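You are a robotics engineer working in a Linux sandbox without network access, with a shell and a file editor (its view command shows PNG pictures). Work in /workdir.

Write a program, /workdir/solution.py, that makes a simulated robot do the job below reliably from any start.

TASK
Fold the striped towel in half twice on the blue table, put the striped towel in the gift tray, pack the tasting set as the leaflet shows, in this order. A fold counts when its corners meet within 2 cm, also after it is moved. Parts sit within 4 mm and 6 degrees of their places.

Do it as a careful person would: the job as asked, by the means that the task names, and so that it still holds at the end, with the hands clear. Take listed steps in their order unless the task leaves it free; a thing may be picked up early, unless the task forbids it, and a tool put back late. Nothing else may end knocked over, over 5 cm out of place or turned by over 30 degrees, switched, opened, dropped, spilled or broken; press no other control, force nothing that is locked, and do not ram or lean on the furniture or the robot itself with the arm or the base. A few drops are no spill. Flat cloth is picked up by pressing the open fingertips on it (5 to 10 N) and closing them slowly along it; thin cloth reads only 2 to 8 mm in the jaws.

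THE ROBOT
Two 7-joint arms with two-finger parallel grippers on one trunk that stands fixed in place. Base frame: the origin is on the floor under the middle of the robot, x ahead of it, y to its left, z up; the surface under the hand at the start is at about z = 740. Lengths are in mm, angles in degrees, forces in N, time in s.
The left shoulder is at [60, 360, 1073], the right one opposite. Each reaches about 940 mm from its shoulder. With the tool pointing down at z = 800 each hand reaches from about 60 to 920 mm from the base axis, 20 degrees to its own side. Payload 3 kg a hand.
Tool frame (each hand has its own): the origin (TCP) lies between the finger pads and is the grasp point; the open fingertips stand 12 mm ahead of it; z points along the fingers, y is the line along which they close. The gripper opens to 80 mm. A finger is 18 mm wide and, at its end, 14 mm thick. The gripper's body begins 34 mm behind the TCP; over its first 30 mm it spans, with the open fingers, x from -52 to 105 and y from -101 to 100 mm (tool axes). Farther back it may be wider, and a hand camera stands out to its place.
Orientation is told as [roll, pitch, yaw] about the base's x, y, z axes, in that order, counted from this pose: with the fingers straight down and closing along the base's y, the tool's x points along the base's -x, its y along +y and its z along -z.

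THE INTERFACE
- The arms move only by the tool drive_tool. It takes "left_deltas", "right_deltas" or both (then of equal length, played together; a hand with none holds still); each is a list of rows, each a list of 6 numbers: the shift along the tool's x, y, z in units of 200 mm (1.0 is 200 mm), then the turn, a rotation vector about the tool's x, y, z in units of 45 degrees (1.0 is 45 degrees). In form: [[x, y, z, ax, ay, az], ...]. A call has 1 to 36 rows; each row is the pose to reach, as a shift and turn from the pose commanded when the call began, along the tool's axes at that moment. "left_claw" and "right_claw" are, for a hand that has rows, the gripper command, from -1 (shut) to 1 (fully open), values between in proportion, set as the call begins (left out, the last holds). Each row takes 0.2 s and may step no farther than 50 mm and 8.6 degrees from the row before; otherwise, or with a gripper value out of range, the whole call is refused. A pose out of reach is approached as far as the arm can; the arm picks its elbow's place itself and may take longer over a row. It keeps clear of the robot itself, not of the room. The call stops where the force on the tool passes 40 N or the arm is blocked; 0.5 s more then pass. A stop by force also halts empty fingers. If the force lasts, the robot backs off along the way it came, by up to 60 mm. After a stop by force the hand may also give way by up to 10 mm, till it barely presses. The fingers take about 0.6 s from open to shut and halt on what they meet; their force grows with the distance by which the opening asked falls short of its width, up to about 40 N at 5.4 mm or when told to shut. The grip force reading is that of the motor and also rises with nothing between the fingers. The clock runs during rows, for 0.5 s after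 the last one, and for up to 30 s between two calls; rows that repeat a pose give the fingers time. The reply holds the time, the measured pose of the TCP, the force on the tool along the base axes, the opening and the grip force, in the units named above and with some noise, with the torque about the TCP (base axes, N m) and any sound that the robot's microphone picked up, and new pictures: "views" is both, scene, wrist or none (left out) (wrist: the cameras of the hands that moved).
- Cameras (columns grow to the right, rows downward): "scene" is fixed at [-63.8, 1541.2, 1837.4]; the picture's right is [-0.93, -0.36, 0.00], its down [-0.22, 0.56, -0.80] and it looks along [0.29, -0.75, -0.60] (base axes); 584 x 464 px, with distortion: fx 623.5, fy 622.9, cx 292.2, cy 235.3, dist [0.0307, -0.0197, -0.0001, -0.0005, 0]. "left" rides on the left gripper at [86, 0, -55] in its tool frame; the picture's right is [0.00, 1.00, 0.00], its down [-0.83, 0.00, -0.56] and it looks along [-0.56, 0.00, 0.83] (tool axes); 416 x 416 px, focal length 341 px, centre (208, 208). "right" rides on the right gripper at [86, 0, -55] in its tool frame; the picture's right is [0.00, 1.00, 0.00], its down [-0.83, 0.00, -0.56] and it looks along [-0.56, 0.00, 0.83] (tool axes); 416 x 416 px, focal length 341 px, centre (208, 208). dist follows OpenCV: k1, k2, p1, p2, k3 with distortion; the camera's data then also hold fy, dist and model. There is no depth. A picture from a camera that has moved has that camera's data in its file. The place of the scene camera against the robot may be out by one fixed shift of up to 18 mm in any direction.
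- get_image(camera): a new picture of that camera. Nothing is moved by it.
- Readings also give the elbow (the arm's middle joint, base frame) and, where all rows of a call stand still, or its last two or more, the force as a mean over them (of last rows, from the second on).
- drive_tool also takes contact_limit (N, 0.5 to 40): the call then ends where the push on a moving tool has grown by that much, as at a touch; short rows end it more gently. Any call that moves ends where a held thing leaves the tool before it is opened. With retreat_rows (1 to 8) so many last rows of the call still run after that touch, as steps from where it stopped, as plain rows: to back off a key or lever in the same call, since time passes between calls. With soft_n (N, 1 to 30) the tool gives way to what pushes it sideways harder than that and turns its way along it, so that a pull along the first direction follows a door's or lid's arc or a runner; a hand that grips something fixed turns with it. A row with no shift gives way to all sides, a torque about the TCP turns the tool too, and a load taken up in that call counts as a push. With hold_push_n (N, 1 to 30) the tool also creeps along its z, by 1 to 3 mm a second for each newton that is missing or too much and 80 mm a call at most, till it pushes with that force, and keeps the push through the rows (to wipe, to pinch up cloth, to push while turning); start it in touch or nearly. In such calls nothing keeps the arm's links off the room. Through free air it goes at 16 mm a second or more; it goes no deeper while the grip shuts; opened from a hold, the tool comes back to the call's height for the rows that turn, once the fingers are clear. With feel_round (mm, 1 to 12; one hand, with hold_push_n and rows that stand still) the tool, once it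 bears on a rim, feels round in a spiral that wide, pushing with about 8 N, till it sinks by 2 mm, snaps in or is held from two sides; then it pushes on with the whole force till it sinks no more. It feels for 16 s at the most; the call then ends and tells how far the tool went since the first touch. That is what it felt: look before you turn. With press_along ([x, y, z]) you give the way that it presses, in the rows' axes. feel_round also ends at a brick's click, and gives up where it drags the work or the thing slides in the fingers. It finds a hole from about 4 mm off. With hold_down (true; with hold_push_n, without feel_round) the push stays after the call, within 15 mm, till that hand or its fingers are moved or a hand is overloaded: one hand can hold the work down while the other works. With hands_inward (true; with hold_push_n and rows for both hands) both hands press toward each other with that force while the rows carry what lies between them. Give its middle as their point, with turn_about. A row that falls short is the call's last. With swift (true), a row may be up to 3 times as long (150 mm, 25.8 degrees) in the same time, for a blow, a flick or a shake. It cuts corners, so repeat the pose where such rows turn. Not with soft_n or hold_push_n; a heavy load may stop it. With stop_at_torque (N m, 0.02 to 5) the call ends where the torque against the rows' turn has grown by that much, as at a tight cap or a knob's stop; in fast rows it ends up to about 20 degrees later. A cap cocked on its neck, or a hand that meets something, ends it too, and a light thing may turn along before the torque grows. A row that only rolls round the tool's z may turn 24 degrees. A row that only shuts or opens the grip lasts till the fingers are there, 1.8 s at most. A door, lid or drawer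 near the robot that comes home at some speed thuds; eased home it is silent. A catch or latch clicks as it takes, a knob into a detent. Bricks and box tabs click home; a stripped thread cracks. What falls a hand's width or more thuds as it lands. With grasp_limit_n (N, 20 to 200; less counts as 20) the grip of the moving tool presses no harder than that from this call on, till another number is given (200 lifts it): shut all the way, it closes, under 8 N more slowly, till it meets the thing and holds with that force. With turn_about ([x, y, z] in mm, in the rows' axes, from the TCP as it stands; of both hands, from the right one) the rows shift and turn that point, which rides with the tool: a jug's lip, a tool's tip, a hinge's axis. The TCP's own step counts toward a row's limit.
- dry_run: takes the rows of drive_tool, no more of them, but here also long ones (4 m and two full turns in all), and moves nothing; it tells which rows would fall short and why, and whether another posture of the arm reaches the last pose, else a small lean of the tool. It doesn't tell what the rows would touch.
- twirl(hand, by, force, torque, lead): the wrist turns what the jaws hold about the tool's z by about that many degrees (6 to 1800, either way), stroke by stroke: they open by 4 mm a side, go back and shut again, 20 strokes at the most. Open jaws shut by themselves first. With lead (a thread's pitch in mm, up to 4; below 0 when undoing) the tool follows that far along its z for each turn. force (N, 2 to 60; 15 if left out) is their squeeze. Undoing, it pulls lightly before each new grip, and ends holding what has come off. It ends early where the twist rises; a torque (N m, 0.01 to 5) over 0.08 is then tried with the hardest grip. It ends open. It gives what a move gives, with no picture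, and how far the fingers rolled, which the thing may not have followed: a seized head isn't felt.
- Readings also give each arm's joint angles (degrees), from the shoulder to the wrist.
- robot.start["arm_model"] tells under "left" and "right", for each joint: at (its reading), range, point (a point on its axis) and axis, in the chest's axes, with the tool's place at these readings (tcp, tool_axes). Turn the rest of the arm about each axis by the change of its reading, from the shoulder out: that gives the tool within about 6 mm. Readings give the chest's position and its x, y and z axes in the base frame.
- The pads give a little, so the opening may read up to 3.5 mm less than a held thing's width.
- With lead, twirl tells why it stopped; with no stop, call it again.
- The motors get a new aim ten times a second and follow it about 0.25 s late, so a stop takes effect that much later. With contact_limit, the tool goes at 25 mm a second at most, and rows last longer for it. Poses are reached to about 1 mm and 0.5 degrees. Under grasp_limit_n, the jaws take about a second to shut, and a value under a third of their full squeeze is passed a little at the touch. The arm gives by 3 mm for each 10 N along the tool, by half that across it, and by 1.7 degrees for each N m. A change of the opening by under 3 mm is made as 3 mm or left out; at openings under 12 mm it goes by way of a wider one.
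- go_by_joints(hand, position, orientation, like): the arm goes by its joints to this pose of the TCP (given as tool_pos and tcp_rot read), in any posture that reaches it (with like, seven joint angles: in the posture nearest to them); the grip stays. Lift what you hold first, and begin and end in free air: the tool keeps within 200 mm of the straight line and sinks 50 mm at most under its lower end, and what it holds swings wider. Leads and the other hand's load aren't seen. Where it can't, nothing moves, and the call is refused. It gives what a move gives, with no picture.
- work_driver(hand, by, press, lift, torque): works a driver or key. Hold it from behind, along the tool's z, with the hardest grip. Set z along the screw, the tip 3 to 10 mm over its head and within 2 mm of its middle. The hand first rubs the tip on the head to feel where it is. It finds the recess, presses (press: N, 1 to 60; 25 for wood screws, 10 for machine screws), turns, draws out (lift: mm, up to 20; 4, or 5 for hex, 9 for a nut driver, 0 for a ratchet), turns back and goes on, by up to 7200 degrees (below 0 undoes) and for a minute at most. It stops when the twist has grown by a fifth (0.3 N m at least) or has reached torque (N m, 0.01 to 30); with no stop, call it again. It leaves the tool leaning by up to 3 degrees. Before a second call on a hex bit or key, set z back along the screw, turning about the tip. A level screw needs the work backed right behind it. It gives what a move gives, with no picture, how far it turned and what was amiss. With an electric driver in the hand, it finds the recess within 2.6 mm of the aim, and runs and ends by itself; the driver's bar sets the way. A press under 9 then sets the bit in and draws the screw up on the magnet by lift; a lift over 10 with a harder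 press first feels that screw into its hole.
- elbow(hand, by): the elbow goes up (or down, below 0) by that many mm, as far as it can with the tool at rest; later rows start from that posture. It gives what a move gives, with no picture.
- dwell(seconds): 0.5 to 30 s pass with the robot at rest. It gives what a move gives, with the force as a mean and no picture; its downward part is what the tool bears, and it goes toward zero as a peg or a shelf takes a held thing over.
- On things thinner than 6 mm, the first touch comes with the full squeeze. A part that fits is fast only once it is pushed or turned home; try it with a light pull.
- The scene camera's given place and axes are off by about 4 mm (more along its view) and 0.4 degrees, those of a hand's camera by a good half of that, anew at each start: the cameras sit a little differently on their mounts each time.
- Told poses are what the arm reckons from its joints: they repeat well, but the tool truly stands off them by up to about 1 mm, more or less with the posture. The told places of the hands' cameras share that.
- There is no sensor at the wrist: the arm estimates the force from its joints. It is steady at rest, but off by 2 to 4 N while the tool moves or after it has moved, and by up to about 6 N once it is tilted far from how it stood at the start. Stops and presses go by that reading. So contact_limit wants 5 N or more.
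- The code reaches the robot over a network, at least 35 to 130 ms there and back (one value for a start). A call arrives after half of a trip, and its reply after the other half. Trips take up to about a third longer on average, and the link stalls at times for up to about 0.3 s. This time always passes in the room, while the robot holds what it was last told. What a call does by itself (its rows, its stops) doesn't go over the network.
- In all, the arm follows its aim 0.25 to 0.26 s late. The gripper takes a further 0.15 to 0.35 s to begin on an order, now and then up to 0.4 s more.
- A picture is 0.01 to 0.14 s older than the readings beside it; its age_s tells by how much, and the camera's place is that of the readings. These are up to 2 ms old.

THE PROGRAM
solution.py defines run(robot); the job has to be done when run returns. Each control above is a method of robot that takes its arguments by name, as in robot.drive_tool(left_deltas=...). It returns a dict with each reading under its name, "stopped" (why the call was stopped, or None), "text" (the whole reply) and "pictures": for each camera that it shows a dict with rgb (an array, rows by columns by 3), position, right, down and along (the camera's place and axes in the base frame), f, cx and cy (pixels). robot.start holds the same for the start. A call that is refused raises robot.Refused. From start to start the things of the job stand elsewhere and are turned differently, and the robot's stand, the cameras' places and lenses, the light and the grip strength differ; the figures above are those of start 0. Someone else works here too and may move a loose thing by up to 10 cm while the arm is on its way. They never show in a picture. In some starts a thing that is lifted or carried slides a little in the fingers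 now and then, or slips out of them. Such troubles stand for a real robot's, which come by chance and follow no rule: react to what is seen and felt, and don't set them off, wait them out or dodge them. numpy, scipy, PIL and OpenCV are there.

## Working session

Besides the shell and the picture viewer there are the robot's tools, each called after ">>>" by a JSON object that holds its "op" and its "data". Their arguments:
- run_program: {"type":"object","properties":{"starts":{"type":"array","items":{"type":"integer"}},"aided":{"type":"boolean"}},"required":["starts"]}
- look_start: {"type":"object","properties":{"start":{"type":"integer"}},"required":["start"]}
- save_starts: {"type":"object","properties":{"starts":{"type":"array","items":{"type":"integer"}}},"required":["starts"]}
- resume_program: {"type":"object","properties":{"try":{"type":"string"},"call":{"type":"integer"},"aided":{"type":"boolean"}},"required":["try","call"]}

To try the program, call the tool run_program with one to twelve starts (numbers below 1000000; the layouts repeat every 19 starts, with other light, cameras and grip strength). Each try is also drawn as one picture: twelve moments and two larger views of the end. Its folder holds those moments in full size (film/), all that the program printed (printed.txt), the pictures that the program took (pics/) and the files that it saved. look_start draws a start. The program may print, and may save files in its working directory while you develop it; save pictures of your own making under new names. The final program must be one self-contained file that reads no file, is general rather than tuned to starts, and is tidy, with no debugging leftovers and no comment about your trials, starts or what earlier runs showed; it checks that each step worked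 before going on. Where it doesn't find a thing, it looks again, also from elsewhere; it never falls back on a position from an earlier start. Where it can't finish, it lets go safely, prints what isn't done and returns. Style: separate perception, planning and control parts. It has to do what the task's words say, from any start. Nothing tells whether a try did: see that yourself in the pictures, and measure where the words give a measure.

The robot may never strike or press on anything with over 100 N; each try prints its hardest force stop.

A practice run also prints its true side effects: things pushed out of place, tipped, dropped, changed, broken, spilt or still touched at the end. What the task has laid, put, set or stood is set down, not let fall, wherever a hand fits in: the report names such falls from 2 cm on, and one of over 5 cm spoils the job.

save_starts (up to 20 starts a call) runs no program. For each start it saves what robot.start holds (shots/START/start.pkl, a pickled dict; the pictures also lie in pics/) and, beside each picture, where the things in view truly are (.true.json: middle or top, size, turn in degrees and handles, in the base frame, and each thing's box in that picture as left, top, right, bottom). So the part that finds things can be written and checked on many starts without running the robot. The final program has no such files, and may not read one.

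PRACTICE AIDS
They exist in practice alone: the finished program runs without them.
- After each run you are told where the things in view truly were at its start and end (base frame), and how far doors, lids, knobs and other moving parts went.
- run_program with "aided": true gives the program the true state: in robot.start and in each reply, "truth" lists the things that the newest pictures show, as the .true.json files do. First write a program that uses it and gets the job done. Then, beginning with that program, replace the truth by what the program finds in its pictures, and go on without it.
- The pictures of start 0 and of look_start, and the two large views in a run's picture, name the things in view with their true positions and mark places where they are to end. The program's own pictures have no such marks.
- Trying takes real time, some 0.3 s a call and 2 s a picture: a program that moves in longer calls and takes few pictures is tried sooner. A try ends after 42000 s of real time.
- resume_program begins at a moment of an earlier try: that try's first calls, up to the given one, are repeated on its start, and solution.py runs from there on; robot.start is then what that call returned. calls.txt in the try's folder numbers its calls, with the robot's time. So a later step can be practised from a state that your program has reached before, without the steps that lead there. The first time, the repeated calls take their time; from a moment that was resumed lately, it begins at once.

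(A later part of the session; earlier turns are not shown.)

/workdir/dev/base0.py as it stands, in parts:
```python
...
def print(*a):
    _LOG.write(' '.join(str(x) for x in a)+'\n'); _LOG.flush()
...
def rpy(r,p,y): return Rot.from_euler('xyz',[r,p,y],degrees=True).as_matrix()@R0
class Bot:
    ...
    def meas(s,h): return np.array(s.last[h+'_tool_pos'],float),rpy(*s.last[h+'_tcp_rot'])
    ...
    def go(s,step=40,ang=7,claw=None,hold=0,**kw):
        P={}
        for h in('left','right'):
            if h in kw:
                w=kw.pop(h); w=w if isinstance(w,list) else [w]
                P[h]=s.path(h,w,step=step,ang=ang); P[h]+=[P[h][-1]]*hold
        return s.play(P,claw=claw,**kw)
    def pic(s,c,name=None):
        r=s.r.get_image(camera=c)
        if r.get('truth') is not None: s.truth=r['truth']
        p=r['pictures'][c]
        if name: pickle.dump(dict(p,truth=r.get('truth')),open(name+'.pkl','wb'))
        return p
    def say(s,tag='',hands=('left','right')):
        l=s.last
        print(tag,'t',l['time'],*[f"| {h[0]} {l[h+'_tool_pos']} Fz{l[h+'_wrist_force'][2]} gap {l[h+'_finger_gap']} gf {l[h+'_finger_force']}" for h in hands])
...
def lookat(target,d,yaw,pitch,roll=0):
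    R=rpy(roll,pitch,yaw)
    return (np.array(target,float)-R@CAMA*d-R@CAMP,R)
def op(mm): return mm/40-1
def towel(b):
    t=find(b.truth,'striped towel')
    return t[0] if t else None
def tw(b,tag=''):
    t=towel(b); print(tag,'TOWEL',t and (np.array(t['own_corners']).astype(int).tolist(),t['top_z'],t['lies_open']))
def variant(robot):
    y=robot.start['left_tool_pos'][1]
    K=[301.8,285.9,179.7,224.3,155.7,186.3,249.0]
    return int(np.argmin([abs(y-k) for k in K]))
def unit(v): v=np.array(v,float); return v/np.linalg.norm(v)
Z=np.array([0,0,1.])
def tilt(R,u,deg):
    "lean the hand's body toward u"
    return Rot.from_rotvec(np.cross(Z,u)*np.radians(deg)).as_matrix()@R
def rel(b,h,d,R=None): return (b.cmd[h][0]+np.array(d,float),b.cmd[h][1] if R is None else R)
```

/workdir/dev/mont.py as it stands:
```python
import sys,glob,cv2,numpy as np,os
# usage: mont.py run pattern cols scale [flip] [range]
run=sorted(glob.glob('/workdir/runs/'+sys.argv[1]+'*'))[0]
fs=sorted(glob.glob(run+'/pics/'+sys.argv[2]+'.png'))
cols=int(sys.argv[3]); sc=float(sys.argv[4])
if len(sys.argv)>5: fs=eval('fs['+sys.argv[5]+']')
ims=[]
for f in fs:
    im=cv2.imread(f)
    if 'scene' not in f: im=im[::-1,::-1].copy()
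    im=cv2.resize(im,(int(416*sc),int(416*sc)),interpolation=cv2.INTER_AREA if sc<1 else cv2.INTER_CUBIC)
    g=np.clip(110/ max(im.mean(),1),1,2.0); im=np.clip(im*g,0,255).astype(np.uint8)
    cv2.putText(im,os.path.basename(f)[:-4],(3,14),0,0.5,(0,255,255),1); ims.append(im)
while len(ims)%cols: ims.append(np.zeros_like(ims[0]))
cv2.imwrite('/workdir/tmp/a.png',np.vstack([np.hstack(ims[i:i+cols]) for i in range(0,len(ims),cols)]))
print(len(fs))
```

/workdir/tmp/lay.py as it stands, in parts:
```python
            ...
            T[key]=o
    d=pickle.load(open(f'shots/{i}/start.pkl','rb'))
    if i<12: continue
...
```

>>> {"op": "run_program", "data": {"starts": [0,19,38], "aided": true}}

```text
start 0: the program ran to its end; ended at 37 s after 16 calls; force stops 1, the hardest at 58 N; side effects: none; picture: runs/006_start0/film.png
truly, at the start (base frame, mm): striped towel middle [460.0, 10.0, 741.0], its own corners [[311.0, 206.0, 741.0], [313.0, -188.0, 742.0], [610.0, -187.0, 741.0], [608.0, 208.0, 741.0]], 98% lying open; blue table top [590.0, 10.0, 740.0], turned -90.0 degrees; gift tray top [540.0, -321.0, 745.0], turned 102.0 degrees; gift tray middle [506.0, -328.0, 752.0], turned 102.0 degrees; tea caddy middle [565.0, 345.0, 772.0], turned -120.0 degrees; tea caddy middle [402.0, 289.0, 772.0], turned -98.0 degrees; tasting cup middle [651.0, 464.0, 765.0], turned -124.0 degrees; cup infuser middle [612.0, 256.0, 760.0], turned 102.0 degrees; cup lid middle [485.0, 499.0, 752.0], turned 132.0 degrees; caddy lid middle [407.0, 363.0, 749.0], turned -93.0 degrees; caddy lid middle [309.0, 261.0, 749.0], turned -114.0 degrees; samples carton middle [825.0, -430.0, 805.0], turned -93.0 degrees; leaflet middle [809.0, 57.0, 873.0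], turned -92.0 degrees
truly, at the end (base frame, mm): striped towel middle [457.0, 8.0, 741.0], its own corners [[309.0, 206.0, 741.0], [309.0, -189.0, 742.0], [606.0, -191.0, 741.0], [605.0, 208.0, 741.0]], 100% lying open; blue table top [590.0, 10.0, 740.0], turned -90.0 degrees; gift tray top [540.0, -321.0, 745.0], turned 102.0 degrees; gift tray middle [506.0, -328.0, 752.0], turned 102.0 degrees; tea caddy middle [565.0, 345.0, 772.0], turned -120.0 degrees; tea caddy middle [412.0, 301.0, 772.0], turned -89.0 degrees; tasting cup middle [651.0, 464.0, 765.0], turned -124.0 degrees; cup infuser middle [612.0, 256.0, 760.0], turned 102.0 degrees; cup lid middle [485.0, 499.0, 752.0], turned 132.0 degrees; caddy lid middle [407.0, 363.0, 749.0], turned -93.0 degrees; caddy lid middle [309.0, 261.0, 749.0], turned -114.0 degrees

start 19: the program ran to its end; ended at 40 s after 16 calls; force stops 1, the hardest at 40 N; side effects: none; picture: runs/006_start19/film.png
truly, at the start (base frame, mm): striped towel middle [460.0, 10.0, 741.0], its own corners [[311.0, 206.0, 741.0], [313.0, -188.0, 742.0], [610.0, -187.0, 741.0], [608.0, 208.0, 741.0]], 98% lying open; blue table top [590.0, 10.0, 740.0], turned -90.0 degrees; gift tray top [540.0, -321.0, 745.0], turned 102.0 degrees; gift tray middle [506.0, -328.0, 752.0], turned 102.0 degrees; tea caddy middle [565.0, 345.0, 772.0], turned -120.0 degrees; tea caddy middle [402.0, 289.0, 772.0], turned -98.0 degrees; tasting cup middle [651.0, 464.0, 765.0], turned -124.0 degrees; cup infuser middle [612.0, 256.0, 760.0], turned 102.0 degrees; cup lid middle [485.0, 499.0, 752.0], turned 132.0 degrees; caddy lid middle [407.0, 363.0, 749.0], turned -93.0 degrees; caddy lid middle [309.0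, 261.0, 749.0], turned -114.0 degrees; samples carton middle [825.0, -430.0, 805.0], turned -93.0 degrees; leaflet middle [809.0, 57.0, 873.0], turned -92.0 degrees
truly, at the end (base frame, mm): striped towel middle [489.0, 55.0, 745.0], its own corners [[593.0, 194.0, 762.0], [335.0, -77.0, 742.0], [559.0, -164.0, 741.0], [615.0, 228.0, 741.0]], 65% lying open; blue table top [590.0, 10.0, 740.0], turned -90.0 degrees; gift tray top [540.0, -321.0, 745.0], turned 102.0 degrees; gift tray middle [506.0, -328.0, 752.0], turned 102.0 degrees; tea caddy middle [565.0, 345.0, 772.0], turned -120.0 degrees; tea caddy middle [402.0, 289.0, 772.0], turned -98.0 degrees; tasting cup middle [651.0, 464.0, 765.0], turned -124.0 degrees; cup infuser middle [612.0, 256.0, 760.0], turned 102.0 degrees; cup lid middle [485.0, 499.0, 752.0], turned 132.0 degrees; caddy lid middle [407.0, 363.0, 749.0], turned -93.0 degrees; caddy lid middle [309.0, 261.0, 749.0], turned -114.0 degrees; leaflet middle [809.0, 57.0, 873.0], turned -92.0 degrees; samples carton middle [825.0, -430.0, 805.0], turned -93.0 degrees

start 38: the program ran to its end; ended at 41 s after 16 calls; force stops 0; side effects: none; picture: runs/006_start38/film.png
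truly, at the start (base frame, mm): striped towel middle [460.0, 10.0, 741.0], its own corners [[311.0, 206.0, 741.0], [313.0, -188.0, 742.0], [610.0, -187.0, 741.0], [608.0, 208.0, 741.0]], 98% lying open; blue table top [590.0, 10.0, 740.0], turned -90.0 degrees; gift tray top [540.0, -321.0, 745.0], turned 102.0 degrees; gift tray middle [506.0, -328.0, 752.0], turned 102.0 degrees; tea caddy middle [565.0, 345.0, 772.0], turned -120.0 degrees; tea caddy middle [402.0, 289.0, 772.0], turned -98.0 degrees; tasting cup middle [651.0, 464.0, 765.0], turned -124.0 degrees; cup infuser middle [612.0, 256.0, 760.0], turned 102.0 degrees; cup lid middle [485.0, 499.0, 752.0], turned 132.0 degrees; caddy lid middle [407.0, 363.0, 749.0], turned -93.0 degrees; caddy lid middle [309.0, 261.0, 749.0], turned -114.0 degrees; leaflet middle [809.0, 57.0, 873.0], turned -92.0 degrees; samples carton middle [825.0, -430.0, 805.0], turned -93.0 degrees
truly, at the end (base frame, mm): striped towel middle [533.0, -87.0, 745.0], its own corners [[580.0, -186.0, 742.0], [609.0, -175.0, 744.0], [621.0, -171.0, 741.0], [593.0, -181.0, 761.0]], 27% lying open; blue table top [590.0, 10.0, 740.0], turned -90.0 degrees; gift tray top [540.0, -321.0, 745.0], turned 102.0 degrees; gift tray middle [506.0, -328.0, 752.0], turned 102.0 degrees; tea caddy middle [565.0, 345.0, 772.0], turned -120.0 degrees; tea caddy middle [402.0, 289.0, 772.0], turned -98.0 degrees; tasting cup middle [651.0, 464.0, 765.0], turned -124.0 degrees; cup infuser middle [612.0, 256.0, 760.0], turned 102.0 degrees; cup lid middle [485.0, 499.0, 752.0], turned 132.0 degrees; caddy lid middle [407.0, 363.0, 749.0], turned -93.0 degrees; caddy lid middle [309.0, 261.0, 749.0], turned -114.0 degrees; leaflet middle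 [809.0, 57.0, 873.0], turned -92.0 degrees; samples carton middle [825.0, -430.0, 805.0], turned -93.0 degrees
```

```bash
cd /workdir; ls runs; for r in $(ls -dt runs/* | head -3 | sort); do cat $r/log.txt | cut -c1-200 | sed 's/, /,/g'; done
```

```text
002_start0
003_start0
005_start0
005_start19
005_start38
006_start0
006_start19
006_start38
variant 0
press t 5.2 | l [319.1,193.8,753.5] Fz4.5 gap 21.5 gf 0.1 | r [321.2,-176.4,753.4] Fz4.3 gap 22.3 gf 0.1
pinch t 6.8 | l [325.9,193.7,753.8] Fz3.3 gap 0.0 gf 31.2 | r [327.6,-176.3,753.6] Fz9.0 gap 0.0 gf 28.2
 TOWEL ([[312,207,741],[319,-189,741],[606,-191,741],[605,208,741]],745.0,0.99)
lift t 8.0 | l [325.6,193.8,821.5] Fz0.4 gap 0.0 gf 30.8 | r [327.3,-176.1,821.1] Fz-0.8 gap 0.0 gf 28.0
 TOWEL ([[309,206,741],[309,-189,742],[606,-191,741],[605,208,741]],743.0,1.0)
3/4 t 10.8 | l [519.9,193.0,842.2] Fz-0.1 gap 0.0 gf 30.7 | r [521.4,-177.3,842.3] Fz0.5 gap 0.0 gf 27.6
 TOWEL ([[309,206,741],[309,-189,742],[606,-191,741],[605,208,741]],743.0,1.0)
land t 12.5 | l [586.9,193.7,760.1] Fz0.2 gap 0.0 gf 30.5 | r [587.6,-176.9,759.6] Fz2.1 gap 0.0 gf 27.6
 TOWEL ([[309,206,741],[309,-189,742],[606,-191,741],[605,208,741]],743.0,1.0)
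up t 15.7 | l [629.7,193.3,852.0] Fz0.7 gap 24.9 gf 0.0 | r [630.8,-176.9,851.2] Fz-1.3 gap 24.9 gf 0.1
 TOWEL ([[309,206,741],[309,-189,742],[606,-191,741],[605,208,741]],743.0,1.0)
FOLD1 TOWEL ([[309,206,741],[309,-189,742],[606,-191,741],[605,208,741]],743.0,1.0)
STOPPED stopped in row 8 (left hand): the force on the tool passed its limit at 58 N (the readings are from after the stop); the commanded pose is now the measured one
press t 22.9 | l [390.2,203.6,766.1] Fz36.8 gap 24.9 gf 0.1
pinch t 24.4 | l [381.9,190.0,768.2] Fz9.4 gap 0.0 gf 31.2
 TOWEL ([[309,206,741],[309,-189,742],[606,-191,741],[605,208,741]],743.0,1.0)
lift t 26.6 | l [381.8,100.9,863.4] Fz-0.6 gap 0.0 gf 30.9
 TOWEL ([[309,206,741],[309,-189,742],[606,-191,741],[605,208,741]],743.0,1.0)
3/4 t 29.6 | l [380.6,-88.1,872.6] Fz-0.5 gap 0.0 gf 30.7
 TOWEL ([[309,206,741],[309,-189,742],[606,-191,741],[605,208,741]],743.0,1.0)
land t 31.8 | l [379.9,-161.9,785.9] Fz0.6 gap 0.0 gf 30.9
 TOWEL ([[309,206,741],[309,-189,742],[606,-191,741],[605,208,741]],743.0,1.0)
up t 34.8 | l [379.9,-175.7,874.8] Fz0.8 gap 20.0 gf 0.1
 TOWEL ([[309,206,741],[309,-189,742],[606,-191,741],[605,208,741]],743.0,1.0)
FOLD2 TOWEL ([[309,206,741],[309,-189,742],[606,-191,741],[605,208,741]],743.0,1.0)
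variant 1
press t 4.9 | l [321.3,193.7,753.3] Fz5.2 gap 26.5 gf 0.0 | r [323.0,-176.2,754.3] Fz3.2 gap 25.9 gf 0.6
pinch t 6.5 | l [330.4,193.3,753.6] Fz11.5 gap 1.3 gf 36.9 | r [331.7,-175.8,754.1] Fz7.4 gap 0.0 gf 28.9
 TOWEL ([[332,207,741],[318,-188,741],[609,-183,741],[597,216,741]],754.0,0.98)
lift t 7.9 | l [330.3,193.7,842.0] Fz0.6 gap 1.3 gf 36.8 | r [331.7,-176.5,841.3] Fz-0.8 gap 0.0 gf 28.5
 TOWEL ([[337,203,821],[294,-164,742],[593,-166,741],[581,233,741]],840.0,0.93)
3/4 t 10.4 | l [496.0,193.4,841.5] Fz2.0 gap 1.3 gf 37.0 | r [507.8,-175.9,841.1] Fz1.3 gap 0.0 gf 28.9
 TOWEL ([[505,203,823],[279,-88,743],[568,-165,741],[586,233,741]],840.0,0.73)
land t 12.2 | l [568.1,193.6,759.6] Fz0.8 gap 1.3 gf 37.5 | r [550.2,-176.0,759.3] Fz0.8 gap 0.0 gf 29.0
 TOWEL ([[578,201,742],[334,-83,742],[562,-163,741],[601,232,741]],770.0,0.63)
up t 19.8 | l [610.1,193.2,851.0] Fz-1.0 gap 25.4 gf 0.1 | r [593.1,-176.1,850.5] Fz-1.1 gap 25.0 gf 0.0
 TOWEL ([[593,193,763],[335,-77,742],[559,-164,741],[615,228,741]],773.0,0.65)
FOLD1 TOWEL ([[593,194,762],[335,-77,742],[559,-164,741],[615,228,741]],773.0,0.65)
press t 26.3 | l [450.2,215.1,752.0] Fz3.3 gap 32.2 gf 0.1
STOPPED stopped in row 3 (left hand): the force on the tool passed its limit at 40 N (the readings are from after the stop); the commanded pose is now the measured one
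pinch t 27.4 | l [450.1,210.9,752.0] Fz-0.3 gap 0.0 gf 1.3
 TOWEL ([[593,194,762],[335,-77,742],[559,-164,741],[615,228,741]],773.0,0.65)
lift t 29.8 | l [450.4,169.4,863.9] Fz0.0 gap 0.0 gf 0.1
 TOWEL ([[593,194,762],[335,-77,742],[559,-164,741],[615,228,741]],773.0,0.65)
3/4 t 32.8 | l [450.8,-20.6,868.0] Fz0.4 gap 0.0 gf 0.2
 TOWEL ([[593,194,762],[335,-77,742],[559,-164,741],[615,228,741]],773.0,0.65)
land t 35.2 | l [450.5,-102.7,765.5] Fz1.7 gap 0.0 gf 0.1
 TOWEL ([[593,194,762],[335,-77,742],[559,-164,741],[615,228,741]],773.0,0.65)
up t 38.2 | l [450.9,-120.3,853.5] Fz0.9 gap 20.0 gf 0.0
 TOWEL ([[593,194,762],[335,-77,742],[559,-164,741],[615,228,741]],773.0,0.65)
FOLD2 TOWEL ([[593,194,762],[335,-77,742],[559,-164,741],[615,228,741]],773.0,0.65)
variant 2
press t 4.9 | l [324.8,193.5,753.9] Fz4.8 gap 32.0 gf 0.1 | r [326.1,-176.0,753.9] Fz8.1 gap 32.1 gf 0.0
pinch t 6.7 | l [336.8,193.7,753.8] Fz23.0 gap 2.4 gf 31.9 | r [338.1,-175.8,754.3] Fz1.8 gap 1.9 gf 32.3
 TOWEL ([[336,207,740],[338,-184,746],[605,-188,741],[600,211,741]],755.0,0.93)
lift t 8.2 | l [336.3,193.4,862.6] Fz-1.0 gap 2.4 gf 32.5 | r [337.8,-176.0,863.2] Fz-0.8 gap 1.9 gf 31.6
 TOWEL ([[336,206,849],[338,-184,855],[567,-177,741],[551,220,741]],863.0,0.79)
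3/4 t 10.4 | l [465.4,193.4,841.3] Fz-0.7 gap 2.4 gf 31.9 | r [481.4,-175.9,841.4] Fz0.5 gap 1.9 gf 32.1
 TOWEL ([[465,206,828],[482,-184,833],[567,-178,741],[550,219,741]],841.0,0.52)
land t 12.3 | l [531.9,193.6,758.9] Fz0.5 gap 2.4 gf 32.3 | r [548.7,-175.4,759.0] Fz-0.1 gap 1.9 gf 31.7
 TOWEL ([[528,206,746],[547,-183,751],[575,-176,741],[552,214,741]],759.0,0.51)
up t 15.6 | l [574.1,193.0,851.4] Fz0.4 gap 25.3 gf 0.0 | r [591.7,-175.7,850.6] Fz0.1 gap 24.8 gf 0.0
 TOWEL ([[594,207,757],[605,-185,750],[619,-180,741],[599,214,741]],757.0,0.51)
FOLD1 TOWEL ([[594,207,757],[605,-185,750],[619,-180,741],[599,214,741]],757.0,0.51)
press t 22.8 | l [529.8,196.3,754.3] Fz9.5 gap 40.1 gf 0.0
pinch t 25.0 | l [530.1,180.8,754.5] Fz7.4 gap 5.8 gf 32.1
 TOWEL ([[589,210,763],[604,-175,749],[617,-171,741],[586,216,755]],763.0,0.49)
lift t 27.1 | l [527.5,107.3,861.0] Fz0.1 gap 4.8 gf 32.6
 TOWEL ([[577,151,861],[604,-175,749],[617,-171,741],[543,159,840]],868.0,0.41)
3/4 t 30.1 | l [525.8,-82.4,865.7] Fz0.5 gap 4.8 gf 32.2
 TOWEL ([[584,-48,872],[604,-175,749],[617,-171,741],[546,-31,844]],872.0,0.26)
land t 32.0 | l [525.9,-155.5,762.6] Fz2.4 gap 4.4 gf 31.6
 TOWEL ([[554,-177,752],[607,-175,750],[621,-171,741],[559,-103,762]],785.0,0.26)
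up t 39.4 | l [526.1,-173.2,850.3] Fz0.1 gap 20.6 gf 0.1
 TOWEL ([[580,-186,742],[609,-175,744],[621,-171,741],[593,-181,761]],765.0,0.27)
FOLD2 TOWEL ([[580,-186,742],[609,-175,744],[621,-171,741],[593,-181,761]],765.0,0.27)
```

```bash
cd /workdir; python3 dev/mont.py 006_start38 '*[tf]' 4 0.85 2:
```

```text
12
```

View /workdir/tmp/a.png

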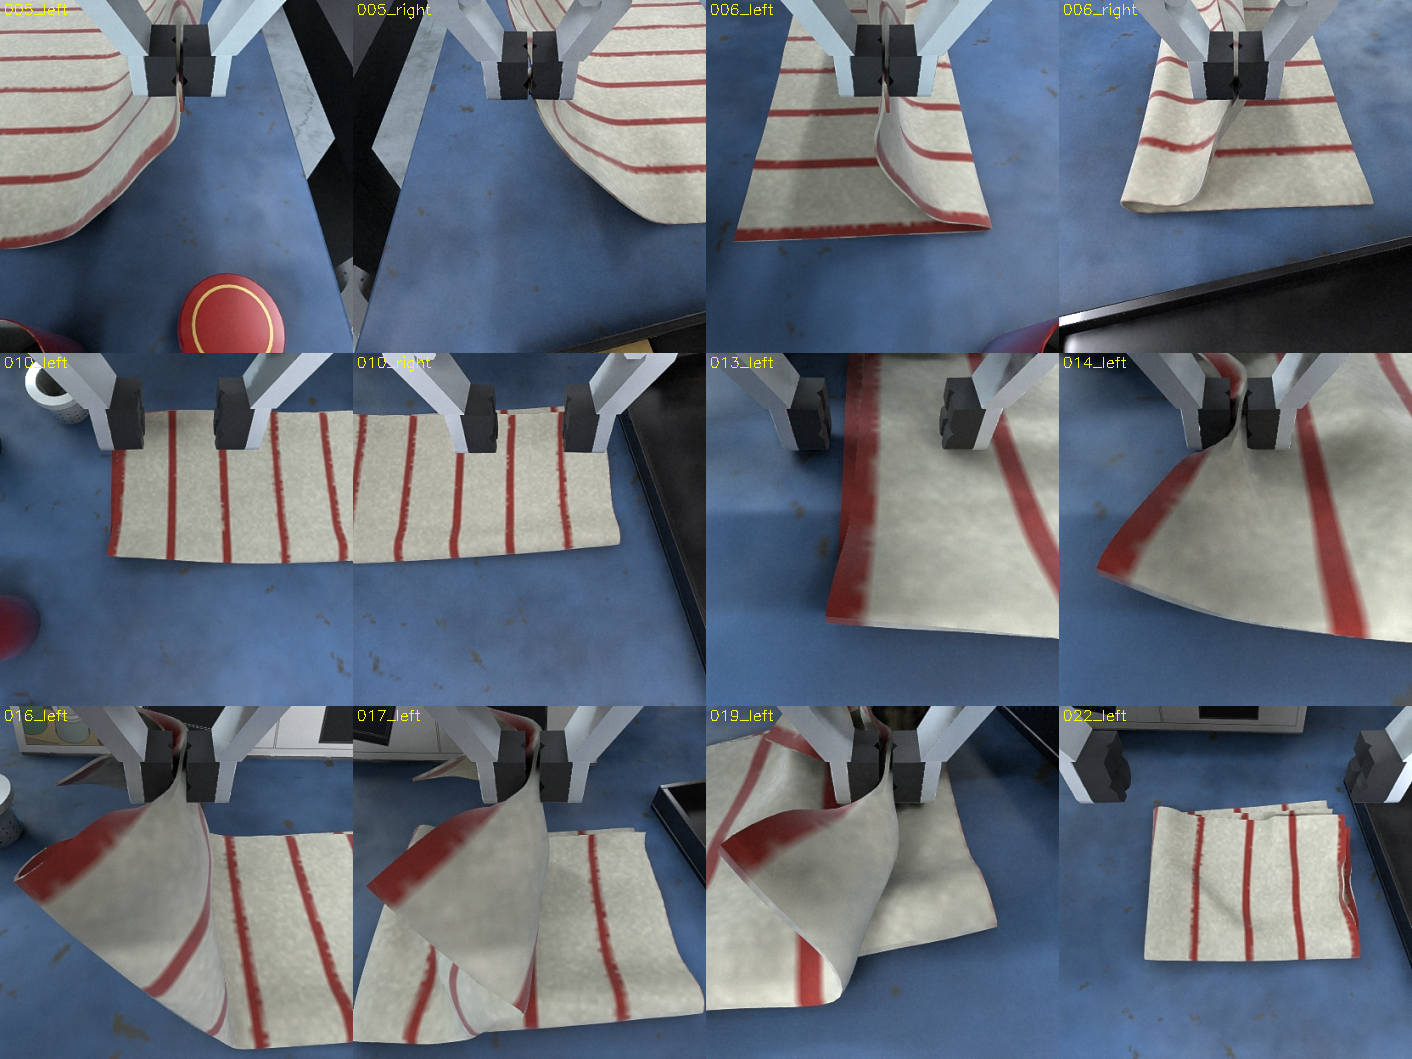

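>>> {"op": "save_starts", "data": {"starts": [27,46,65,84,103]}}

```text
shots/27: start.pkl, pics/000_scene.true.json, pics/000_right.true.json, pics/000_left.true.json
shots/46: start.pkl, pics/000_scene.true.json, pics/000_right.true.json, pics/000_left.true.json
shots/65: start.pkl, pics/000_scene.true.json, pics/000_right.true.json, pics/000_left.true.json
shots/84: start.pkl, pics/000_scene.true.json, pics/000_right.true.json, pics/000_left.true.json
shots/103: start.pkl, pics/000_scene.true.json, pics/000_right.true.json, pics/000_left.true.json
```

```bash
cd /workdir && python3 - <<'E'
import pickle
K={}
for i in (0,19,38,57,76,95,114): K[tuple(pickle.load(open(f'shots/{i}/start.pkl','rb'))['left_tool_pos'][:2])]=(0,19,38,57,76,95,114).index(i)
for i in (8,27,46,65,84,103): K[tuple(pickle.load(open(f'shots/{i}/start.pkl','rb'))['left_tool_pos'][:2])]=(8,27,46,65,84,103).index(i)
s=open('dev/base0.py').read()
a=s.index('def variant'); e=s.index('def unit')
s=s[:a]+f"""def variant(robot):
    p=robot.start['left_tool_pos']; K={K}
    return K[min(K,key=lambda k:np.hypot(k[0]-p[0],k[1]-p[1]))]
X=np.array([1.,0,0]); Y=np.array([0,1.,0]); H=('left','right')
"""+s[e:]
open('dev/base0.py','w').write(s)
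E
cat > dev/logs.sh <<'E'
cd /workdir; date; for r in $(ls -d runs/$1* | sort -V); do echo "== $r"; cat $r/log.txt | cut -c1-${2:-220} | sed 's/, /,/g'; done
E
cat > dev/e5.py <<'E'
def trial(b,side,W,ov,F,lim,pics):
    C=np.array(towel(b)['own_corners']); C[:,2]=753
    NR,FR,FL,NL=C
    src={'left':NL,'right':NR} if side==0 else {'left':FL,'right':FR}
    idx={'left':(3,2),'right':(0,1)} if side==0 else {'left':(2,3),'right':(1,0)}
    e=unit(src['left']-src['right']); u=np.cross(e,Z)*(1 if side==0 else -1)
    a=np.degrees(np.arctan2(-e[0],e[1]))
    R={'left':rpy(0,0,-90+a),'right':rpy(0,0,90+a)}; inw={'left':-e,'right':e}
    g={h:src[h]+inw[h]*14+u*(W/2+ov) for h in H}
    b.go(**{h:[(g[h]+Z*45,R[h]),(g[h]+Z*10,R[h])] for h in H},claw={h:op(W) for h in H})
    b.go(**{h:(g[h]-Z*1.0,R[h]) for h in H},step=5); f0=[b.last[h+'_wrist_force'][2] for h in H]
    t0=b.last['time']
    kw=dict(hold_push_n=F) if F else {}
    b.go(**{h:b.cmd[h] for h in H},claw={h:-1 for h in H},grasp_limit_n=lim,**kw); f1=[b.last[h+'_wrist_force'][2] for h in H]; t1=b.last['time']
    b.go(**{h:[rel(b,h,Z*6),rel(b,h,Z*6-u*12)] for h in H},step=6,**({'views':'wrist'} if pics else {}))
    C=np.array(towel(b)['own_corners'])
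    print(f'W{W} ov{ov} F{F} lim{lim} dt{t1-t0:.1f}',f0,f1,*[f"| gap {b.last[h+'_finger_gap']} gf {b.last[h+'_finger_force']} held {297-(C[idx[h][1]]-b.meas(h)[0])@u:.0f} tip {(C[idx[h][0]]-b.meas(h)[0])@u:.0f},{C[idx[h][0]][2]-b.meas(h)[0][2]:.0f}" for h in H])
    b.go(**{h:b.cmd[h] for h in H},claw={h:op(60) for h in H},grasp_limit_n=200)
    b.go(**{h:rel(b,h,Z*45) for h in H},**({'views':'wrist'} if pics else {}))
    C=np.array(towel(b)['own_corners'])
    print('     after',[(round(float((C[idx[h][1]]-C[idx[h][0]])@u)),C[idx[h][0]][2]-741) for h in H])
def run(robot):
    b=Bot(robot); v=variant(robot); print('variant',v)
    b.go(left=([480,220,900],rpy(0,0,-90)),right=([480,-200,900],rpy(0,0,90)))
    T=[[(24,7,7,40),(32,7,7,40),(24,7,7,200),(32,7,0,200)],
       [(32,4,7,40),(20,7,7,40),(28,10,7,20),(36,-3,7,40)],
       [(36,-3,7,40),(28,4,10,20),(40,0,7,200),(28,7,0,40)]][v]
    for k,t in enumerate(T): trial(b,k%2,*t,k<2)
E
cat dev/base0.py dev/e5.py > solution.py
```

```text
(no output)
```

>>> {"op": "run_program", "data": {"starts": [8,27,46], "aided": true}}

```text
start 8: the program ran to its end; ended at 46 s after 25 calls; force stops 2, the hardest at 40 N; side effects: none; picture: runs/008_start8/film.png
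truly, at the start (base frame, mm): striped towel middle [477.0, 18.0, 741.0], its own corners [[335.0, 219.0, 741.0], [324.0, -175.0, 742.0], [620.0, -184.0, 741.0], [632.0, 211.0, 741.0]], 100% lying open; blue table top [640.0, 10.0, 740.0], turned -90.0 degrees; gift tray top [589.0, -349.0, 745.0], turned 161.0 degrees; gift tray middle [578.0, -381.0, 752.0], turned 161.0 degrees; tea caddy middle [467.0, 522.0, 772.0], turned -82.0 degrees; tea caddy middle [739.0, 451.0, 772.0], turned 6.0 degrees; tasting cup middle [534.0, 423.0, 765.0], turned 84.0 degrees; cup infuser middle [724.0, 305.0, 760.0], turned 120.0 degrees; cup lid middle [366.0, 265.0, 752.0], turned -17.0 degrees; caddy lid middle [410.0, 359.0, 749.0], turned -104.0 degrees; caddy lid middle [563.0, 264.0, 749.0], turned -72.0 degrees; leaflet middle [864.0, 36.0, 873.0], turned -93.0 degrees; samples carton middle [875.0, -430.0, 805.0], turned -93.0 degrees
truly, at the end (base frame, mm): striped towel middle [453.0, -7.0, 741.0], its own corners [[298.0, 184.0, 741.0], [315.0, -204.0, 741.0], [605.0, -198.0, 741.0], [591.0, 197.0, 741.0]], 100% lying open; blue table top [640.0, 10.0, 740.0], turned -90.0 degrees; gift tray top [587.0, -364.0, 745.0], turned 161.0 degrees; gift tray middle [576.0, -396.0, 752.0], turned 161.0 degrees; tea caddy middle [467.0, 522.0, 772.0], turned -82.0 degrees; tea caddy middle [739.0, 451.0, 772.0], turned 6.0 degrees; tasting cup middle [534.0, 423.0, 765.0], turned 84.0 degrees; cup infuser middle [724.0, 305.0, 760.0], turned 120.0 degrees; cup lid middle [369.0, 280.0, 752.0], turned -24.0 degrees; caddy lid middle [410.0, 359.0, 749.0], turned -104.0 degrees; caddy lid middle [563.0, 264.0, 749.0], turned -72.0 degrees; leaflet middle [864.0, 36.0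, 873.0], turned -93.0 degrees; samples carton middle [875.0, -430.0, 805.0], turned -93.0 degrees

start 27: the program ran to its end; ended at 48 s after 25 calls; force stops 0; side effects: none; picture: runs/008_start27/film.png
truly, at the start (base frame, mm): striped towel middle [477.0, 18.0, 741.0], its own corners [[335.0, 219.0, 741.0], [324.0, -175.0, 742.0], [620.0, -184.0, 741.0], [632.0, 211.0, 741.0]], 100% lying open; blue table top [640.0, 10.0, 740.0], turned -90.0 degrees; gift tray top [589.0, -349.0, 745.0], turned 161.0 degrees; gift tray middle [578.0, -381.0, 752.0], turned 161.0 degrees; tea caddy middle [467.0, 522.0, 772.0], turned -82.0 degrees; tea caddy middle [739.0, 451.0, 772.0], turned 6.0 degrees; tasting cup middle [534.0, 423.0, 765.0], turned 84.0 degrees; cup infuser middle [724.0, 305.0, 760.0], turned 120.0 degrees; cup lid middle [366.0, 265.0, 752.0], turned -17.0 degrees; caddy lid middle [410.0, 359.0, 749.0], turned -104.0 degrees; caddy lid middle [563.0, 264.0, 749.0], turned -72.0 degrees; leaflet middle [864.0, 36.0, 873.0], turned -93.0 degrees
truly, at the end (base frame, mm): striped towel middle [479.0, 29.0, 741.0], its own corners [[336.0, 227.0, 741.0], [330.0, -159.0, 753.0], [621.0, -164.0, 741.0], [629.0, 222.0, 741.0]], 99% lying open; blue table top [640.0, 10.0, 740.0], turned -90.0 degrees; gift tray middle [578.0, -381.0, 752.0], turned 161.0 degrees; tea caddy middle [467.0, 522.0, 772.0], turned -82.0 degrees; tea caddy middle [739.0, 451.0, 772.0], turned 6.0 degrees; tasting cup middle [534.0, 423.0, 765.0], turned 84.0 degrees; cup infuser middle [724.0, 305.0, 760.0], turned 120.0 degrees; cup lid middle [376.0, 290.0, 752.0], turned -28.0 degrees; caddy lid middle [410.0, 359.0, 749.0], turned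 -104.0 degrees; caddy lid middle [563.0, 264.0, 749.0], turned -72.0 degrees; leaflet middle [864.0, 36.0, 873.0], turned -93.0 degrees; samples carton middle [875.0, -430.0, 805.0], turned -93.0 degrees

start 46: the program ran to its end; ended at 51 s after 25 calls; force stops 1, the hardest at 40 N; side effects: none; picture: runs/008_start46/film.png
truly, at the start (base frame, mm): striped towel middle [477.0, 18.0, 741.0], its own corners [[335.0, 219.0, 741.0], [324.0, -175.0, 742.0], [620.0, -184.0, 741.0], [632.0, 211.0, 741.0]], 100% lying open; blue table top [640.0, 10.0, 740.0], turned -90.0 degrees; gift tray top [589.0, -349.0, 745.0], turned 161.0 degrees; gift tray middle [578.0, -381.0, 752.0], turned 161.0 degrees; tea caddy middle [467.0, 522.0, 772.0], turned -82.0 degrees; tea caddy middle [739.0, 451.0, 772.0], turned 6.0 degrees; tasting cup middle [534.0, 423.0, 765.0], turned 84.0 degrees; cup infuser middle [724.0, 305.0, 760.0], turned 120.0 degrees; cup lid middle [366.0, 265.0, 752.0], turned -17.0 degrees; caddy lid middle [410.0, 359.0, 749.0], turned -104.0 degrees; caddy lid middle [563.0, 264.0, 749.0], turned -72.0 degrees; samples carton middle [875.0, -430.0, 805.0], turned -93.0 degrees; leaflet middle [864.0, 36.0, 873.0], turned -93.0 degrees
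truly, at the end (base frame, mm): striped towel middle [471.0, 13.0, 741.0], its own corners [[320.0, 201.0, 745.0], [331.0, -183.0, 741.0], [618.0, -181.0, 741.0], [616.0, 209.0, 741.0]], 97% lying open; blue table top [640.0, 10.0, 740.0], turned -90.0 degrees; gift tray top [589.0, -349.0, 745.0], turned 161.0 degrees; gift tray middle [578.0, -381.0, 752.0], turned 161.0 degrees; tea caddy middle [467.0, 522.0, 772.0], turned -82.0 degrees; tasting cup middle [534.0, 423.0, 765.0], turned 84.0 degrees; caddy lid middle [410.0, 359.0, 749.0], turned -104.0 degrees; leaflet middle [864.0, 36.0, 873.0], turned -93.0 degrees; samples carton middle [875.0, -430.0, 805.0], turned -93.0 degrees
```

```bash
cd /workdir; bash dev/logs.sh 007 | sed 's/np.float64//g'; python3 dev/mont.py 007_start8 '*[tf]' 4 0.85 2:
```

```text
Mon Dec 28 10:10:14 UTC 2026ls: cannot access 'runs/007*': No such file or directory
Traceback (most recent call last):
  File "/workdir/dev/mont.py", line 3, in <module>
    run=sorted(glob.glob('/workdir/runs/'+sys.argv[1]+'*'))[0]
        ~~~~~~~~~~~~~~~~~~~~~~~~~~~~~~~~~~~~~~~~~~~~~~~~~~~^^^
IndexError: list index out of range
```

View /workdir/tmp/a.png

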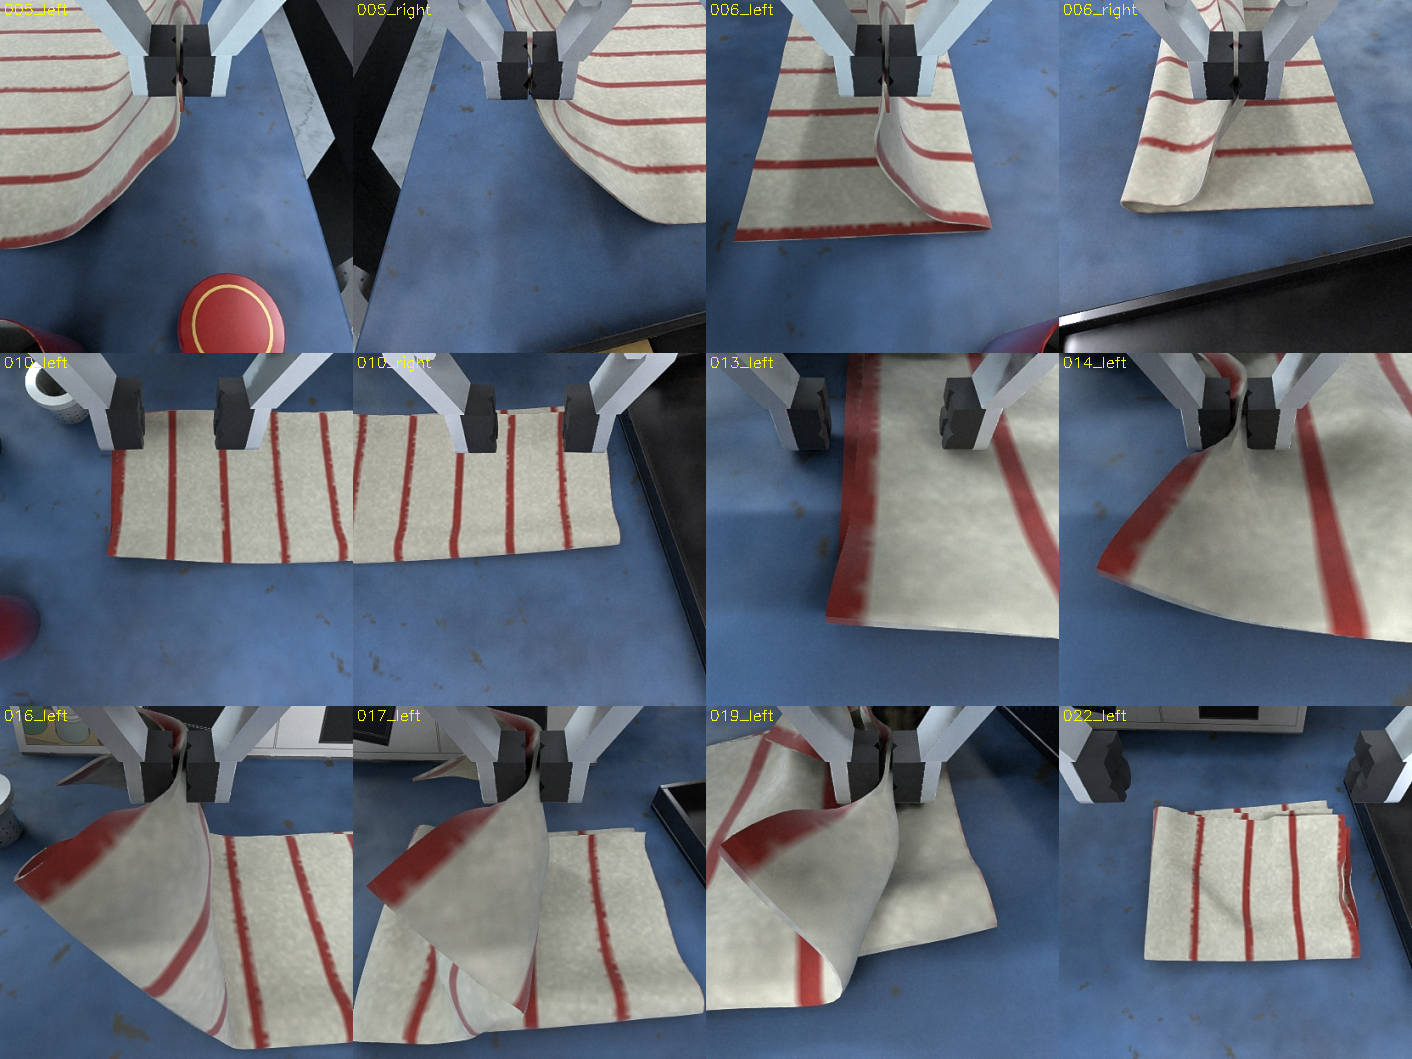

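```bash
cd /workdir; bash dev/logs.sh 008 | sed 's/np.float64//g'
```

```text
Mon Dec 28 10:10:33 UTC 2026
== runs/008_start8
variant 0
W24 ov7 F7 lim40 dt1.6 [6.9,5.9] [4.9,5.7] | gap 0.0 gf 27.4 held -90 tip -12,-17 | gap 0.0 gf 27.2 held -86 tip -14,-16
     after [(399,(0.0)),(397,(0.0))]
STOPPED stopped in row 1 (right hand): the force on the tool passed its limit at 40 N (the readings are from after the stop); the commanded pose is now the measured one
W32 ov7 F7 lim40 dt0.8 [6.7,4.3] [2.1,16.8] | gap 0.0 gf 27.3 held -76 tip -24,-20 | gap 2.8 gf 4.1 held -56 tip -14,-18
     after [(397,(0.0)),(384,(0.0))]
W24 ov7 F7 lim200 dt5.6 [8.3,4.9] [7.2,7.0] | gap 1.0 gf 0.0 held -89 tip -10,-15 | gap 0.0 gf 26.6 held -77 tip -16,-17
     after [(396,(0.0)),(390,(0.0))]
STOPPED stopped in row 1 (right hand): the force on the tool passed its limit at 40 N (the readings are from after the stop); the commanded pose is now the measured one
W32 ov7 F0 lim200 dt0.7 [10.6,2.8] [2.5,1.3] | gap 0.0 gf 27.1 held -80 tip -16,-19 | gap 2.3 gf 35.1 held -62 tip -14,-18
     after [(395,(0.0)),(388,(0.0))]
== runs/008_start27
variant 1
W32 ov4 F7 lim40 dt1.2 [3.6,2.7] [6.2,6.1] | gap 1.7 gf 38.7 held -71 tip -17,-16 | gap 1.7 gf 38.4 held -74 tip -1,-13
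     after [(395,(0.0)),(388,(0.0))]
W20 ov7 F7 lim40 dt5.6 [8.2,37.9] [7.0,7.0] | gap 0.0 gf 30.6 held -87 tip -11,-16 | gap 1.0 gf 0.1 held -85 tip -10,-17
     after [(395,(0.0)),(391,(1.0))]
W28 ov10 F7 lim20 dt2.8 [10.0,7.5] [7.0,5.6] | gap 2.3 gf 19.6 held -68 tip -13,-17 | gap 2.6 gf 20.0 held -59 tip -14,-15
     after [(393,(0.0)),(389,(0.0))]
W36 ov-3 F7 lim40 dt1.4 [9.9,16.9] [5.4,4.5] | gap 2.3 gf 38.8 held -71 tip -1,-13 | gap 2.3 gf 39.2 held -69 tip 0,-0
     after [(386,(0.0)),(386,(12.0))]
== runs/008_start46
variant 2
W36 ov-3 F7 lim40 dt1.5 [2.4,4.9] [7.9,6.0] | gap 2.3 gf 28.6 held -75 tip 1,-13 | gap 1.9 gf 28.9 held -78 tip -0,-13
     after [(389,(1.0)),(390,(10.0))]
STOPPED stopped in row 1 (right hand): the force on the tool passed its limit at 40 N (the readings are from after the stop); the commanded pose is now the measured one
W28 ov4 F10 lim20 dt2.6 [11.2,5.4] [2.8,5.3] | gap 2.1 gf 17.7 held -66 tip -2,-15 | gap 1.9 gf 17.6 held -68 tip -16,-19
     after [(380,(1.0)),(392,(1.0))]
W40 ov0 F7 lim200 dt5.5 [8.1,2.6] [6.2,6.9] | gap 2.7 gf 7.4 held -52 tip -13,-16 | gap 2.7 gf 6.8 held -58 tip -11,-14
     after [(385,(0.0)),(386,(3.0))]
W28 ov7 F0 lim40 dt5.5 [7.8,8.8] [6.3,9.9] | gap 2.5 gf 14.2 held -55 tip -14,-13 | gap 2.5 gf 11.7 held -48 tip -11,-13
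     after [(390,(0.0)),(384,(0.0))]
```

```bash
cd /workdir && cat > dev/e6.py <<'E'
def corners(b): return np.array(towel(b)['own_corners'])
def arc(R,s,p): return R*max(0,1-min(1,abs(s)/R)**p)**(1/p)
def fold(b,src,dstf,u,L,inset,yaw,z0,W,ov,lift,k,zl,lean,pics=False):
    e={h:unit((src[[g for g in H if g!=h][0]]-src[h])*[1,1,0]) for h in H}
    R={h:rpy(0,0,yaw[h]) for h in H}
    g={h:np.r_[(src[h]+e[h]*inset[h]+u*(W/2+ov))[:2],z0] for h in H}
    b.go(**{h:[(g[h]+Z*100,R[h])] for h in H},claw={h:op(W) for h in H})
    b.go(**{h:[(g[h]+Z*8,R[h])] for h in H})
    b.go(**{h:(g[h]-Z*1.0,R[h]) for h in H},step=5); b.say('press')
    b.go(**{h:b.cmd[h] for h in H},claw={h:-1 for h in H},grasp_limit_n=30,hold_push_n=7); b.say('pinch')
    b.go(**{h:[(g[h]+Z*7,R[h]),(g[h]+Z*7-u*14,R[h])] for h in H},step=7)
    D=dstf(); held={h:L-(D[h]-b.meas(h)[0])@u for h in H}; print('held',{h:round(held[h],1) for h in H}); tw(b)
    if lift:
        b.go(**{h:[(g[h]+Z*lift-u*14,R[h])] for h in H},step=20); D=dstf()
        print('lift',lift,'extra',{h:round(L-held[h]-(D[h]-b.meas(h)[0])@u,1) for h in H})
    rad={h:L/2-held[h]-4 for h in H}
    def at(h,s,p,D):
        q=D[h]+e[h]*inset[h]+u*(s-L/2+2); return np.r_[q[:2],z0+arc(rad[h],s,p)]
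    P={}
    for h in H:
        s0=(b.cmd[h][0]-D[h])@u+L/2
        w=[at(h,s,1.3 if s<0 else 1.45,D) for s in np.linspace(s0,rad[h]-65,9)[1:]]
        for q in w[:4]: q[2]=max(q[2],z0+min(lift,rad[h]))
        P[h]=[(q,R[h]) for q in w]
    b.go(**P,step=25,**({'views':'wrist'} if pics else {})); tw(b,'look')
    D=dstf()
    for h in H:
        w=[at(h,s,1.45,D) for s in rad[h]-np.array([45,28,14])]
        end=np.r_[(D[h]+e[h]*inset[h]-u*(held[h]+k))[:2],z0+zl]
        P[h]=[(q,tilt(R[h],u,lean*(i+1)/4)) for i,q in enumerate(w+[end])]
    b.go(**P,step=15,**({'views':'wrist'} if pics else {})); tw(b,'land')
    b.go(**{h:b.cmd[h] for h in H},claw={h:op(40) for h in H}); tw(b,'open')
    b.go(**{h:[rel(b,h,Z*15+u*10),rel(b,h,Z*110+u*10)] for h in H},step=25,views='wrist'); tw(b,'up')
def run(robot):
    b=Bot(robot); v=variant(robot); print('variant',v)
    NL,NR,FR,FL=corners(b); u=unit((NR+FR-NL-FL)*[1,1,0]); a=np.degrees(np.arctan2(u[0],-u[1]))
    ins=[14,28,42][v]
    fold(b,{'left':FL,'right':NL},lambda:{'left':corners(b)[2],'right':corners(b)[1]},u,395,{'left':ins,'right':ins},{'left':a,'right':a},753,36,0,90,2,10,10,v==1)
    NL,NR,FR,FL=corners(b); e=unit((FR-NR)*[1,1,0]); n=np.cross(Z,e); a=np.degrees(np.arctan2(e[1],e[0]))
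    half=196
    near=NR.copy(); near+=e*min(0,(NL-NR)@e)
    def dst():
        C=corners(b); return {'right':C[2],'left':C[2]+n*half}
    b.go(left=rel(b,'left',Y*200,rpy(0,0,-45)),right=rel(b,'right',-Y*30,rpy(0,0,45)))
    fold(b,{'right':near,'left':near+n*half},dst,e,297,{'left':16,'right':ins},{'left':a-90,'right':a+90},754.3,38,0,70,2,12,10,v==1)
    m=corners(b)[2]-e*75+n*100
    b.go(left=([450,300,950],rpy(0,0,0)),right=lookat(m,280,0,20),claw={'right':1})
    b.pic('right')
    b.go(right=lookat(corners(b)[2],170,90,-10)); b.pic('right')
E
cat dev/base0.py dev/e6.py > solution.py
```

```text
(no output)
```

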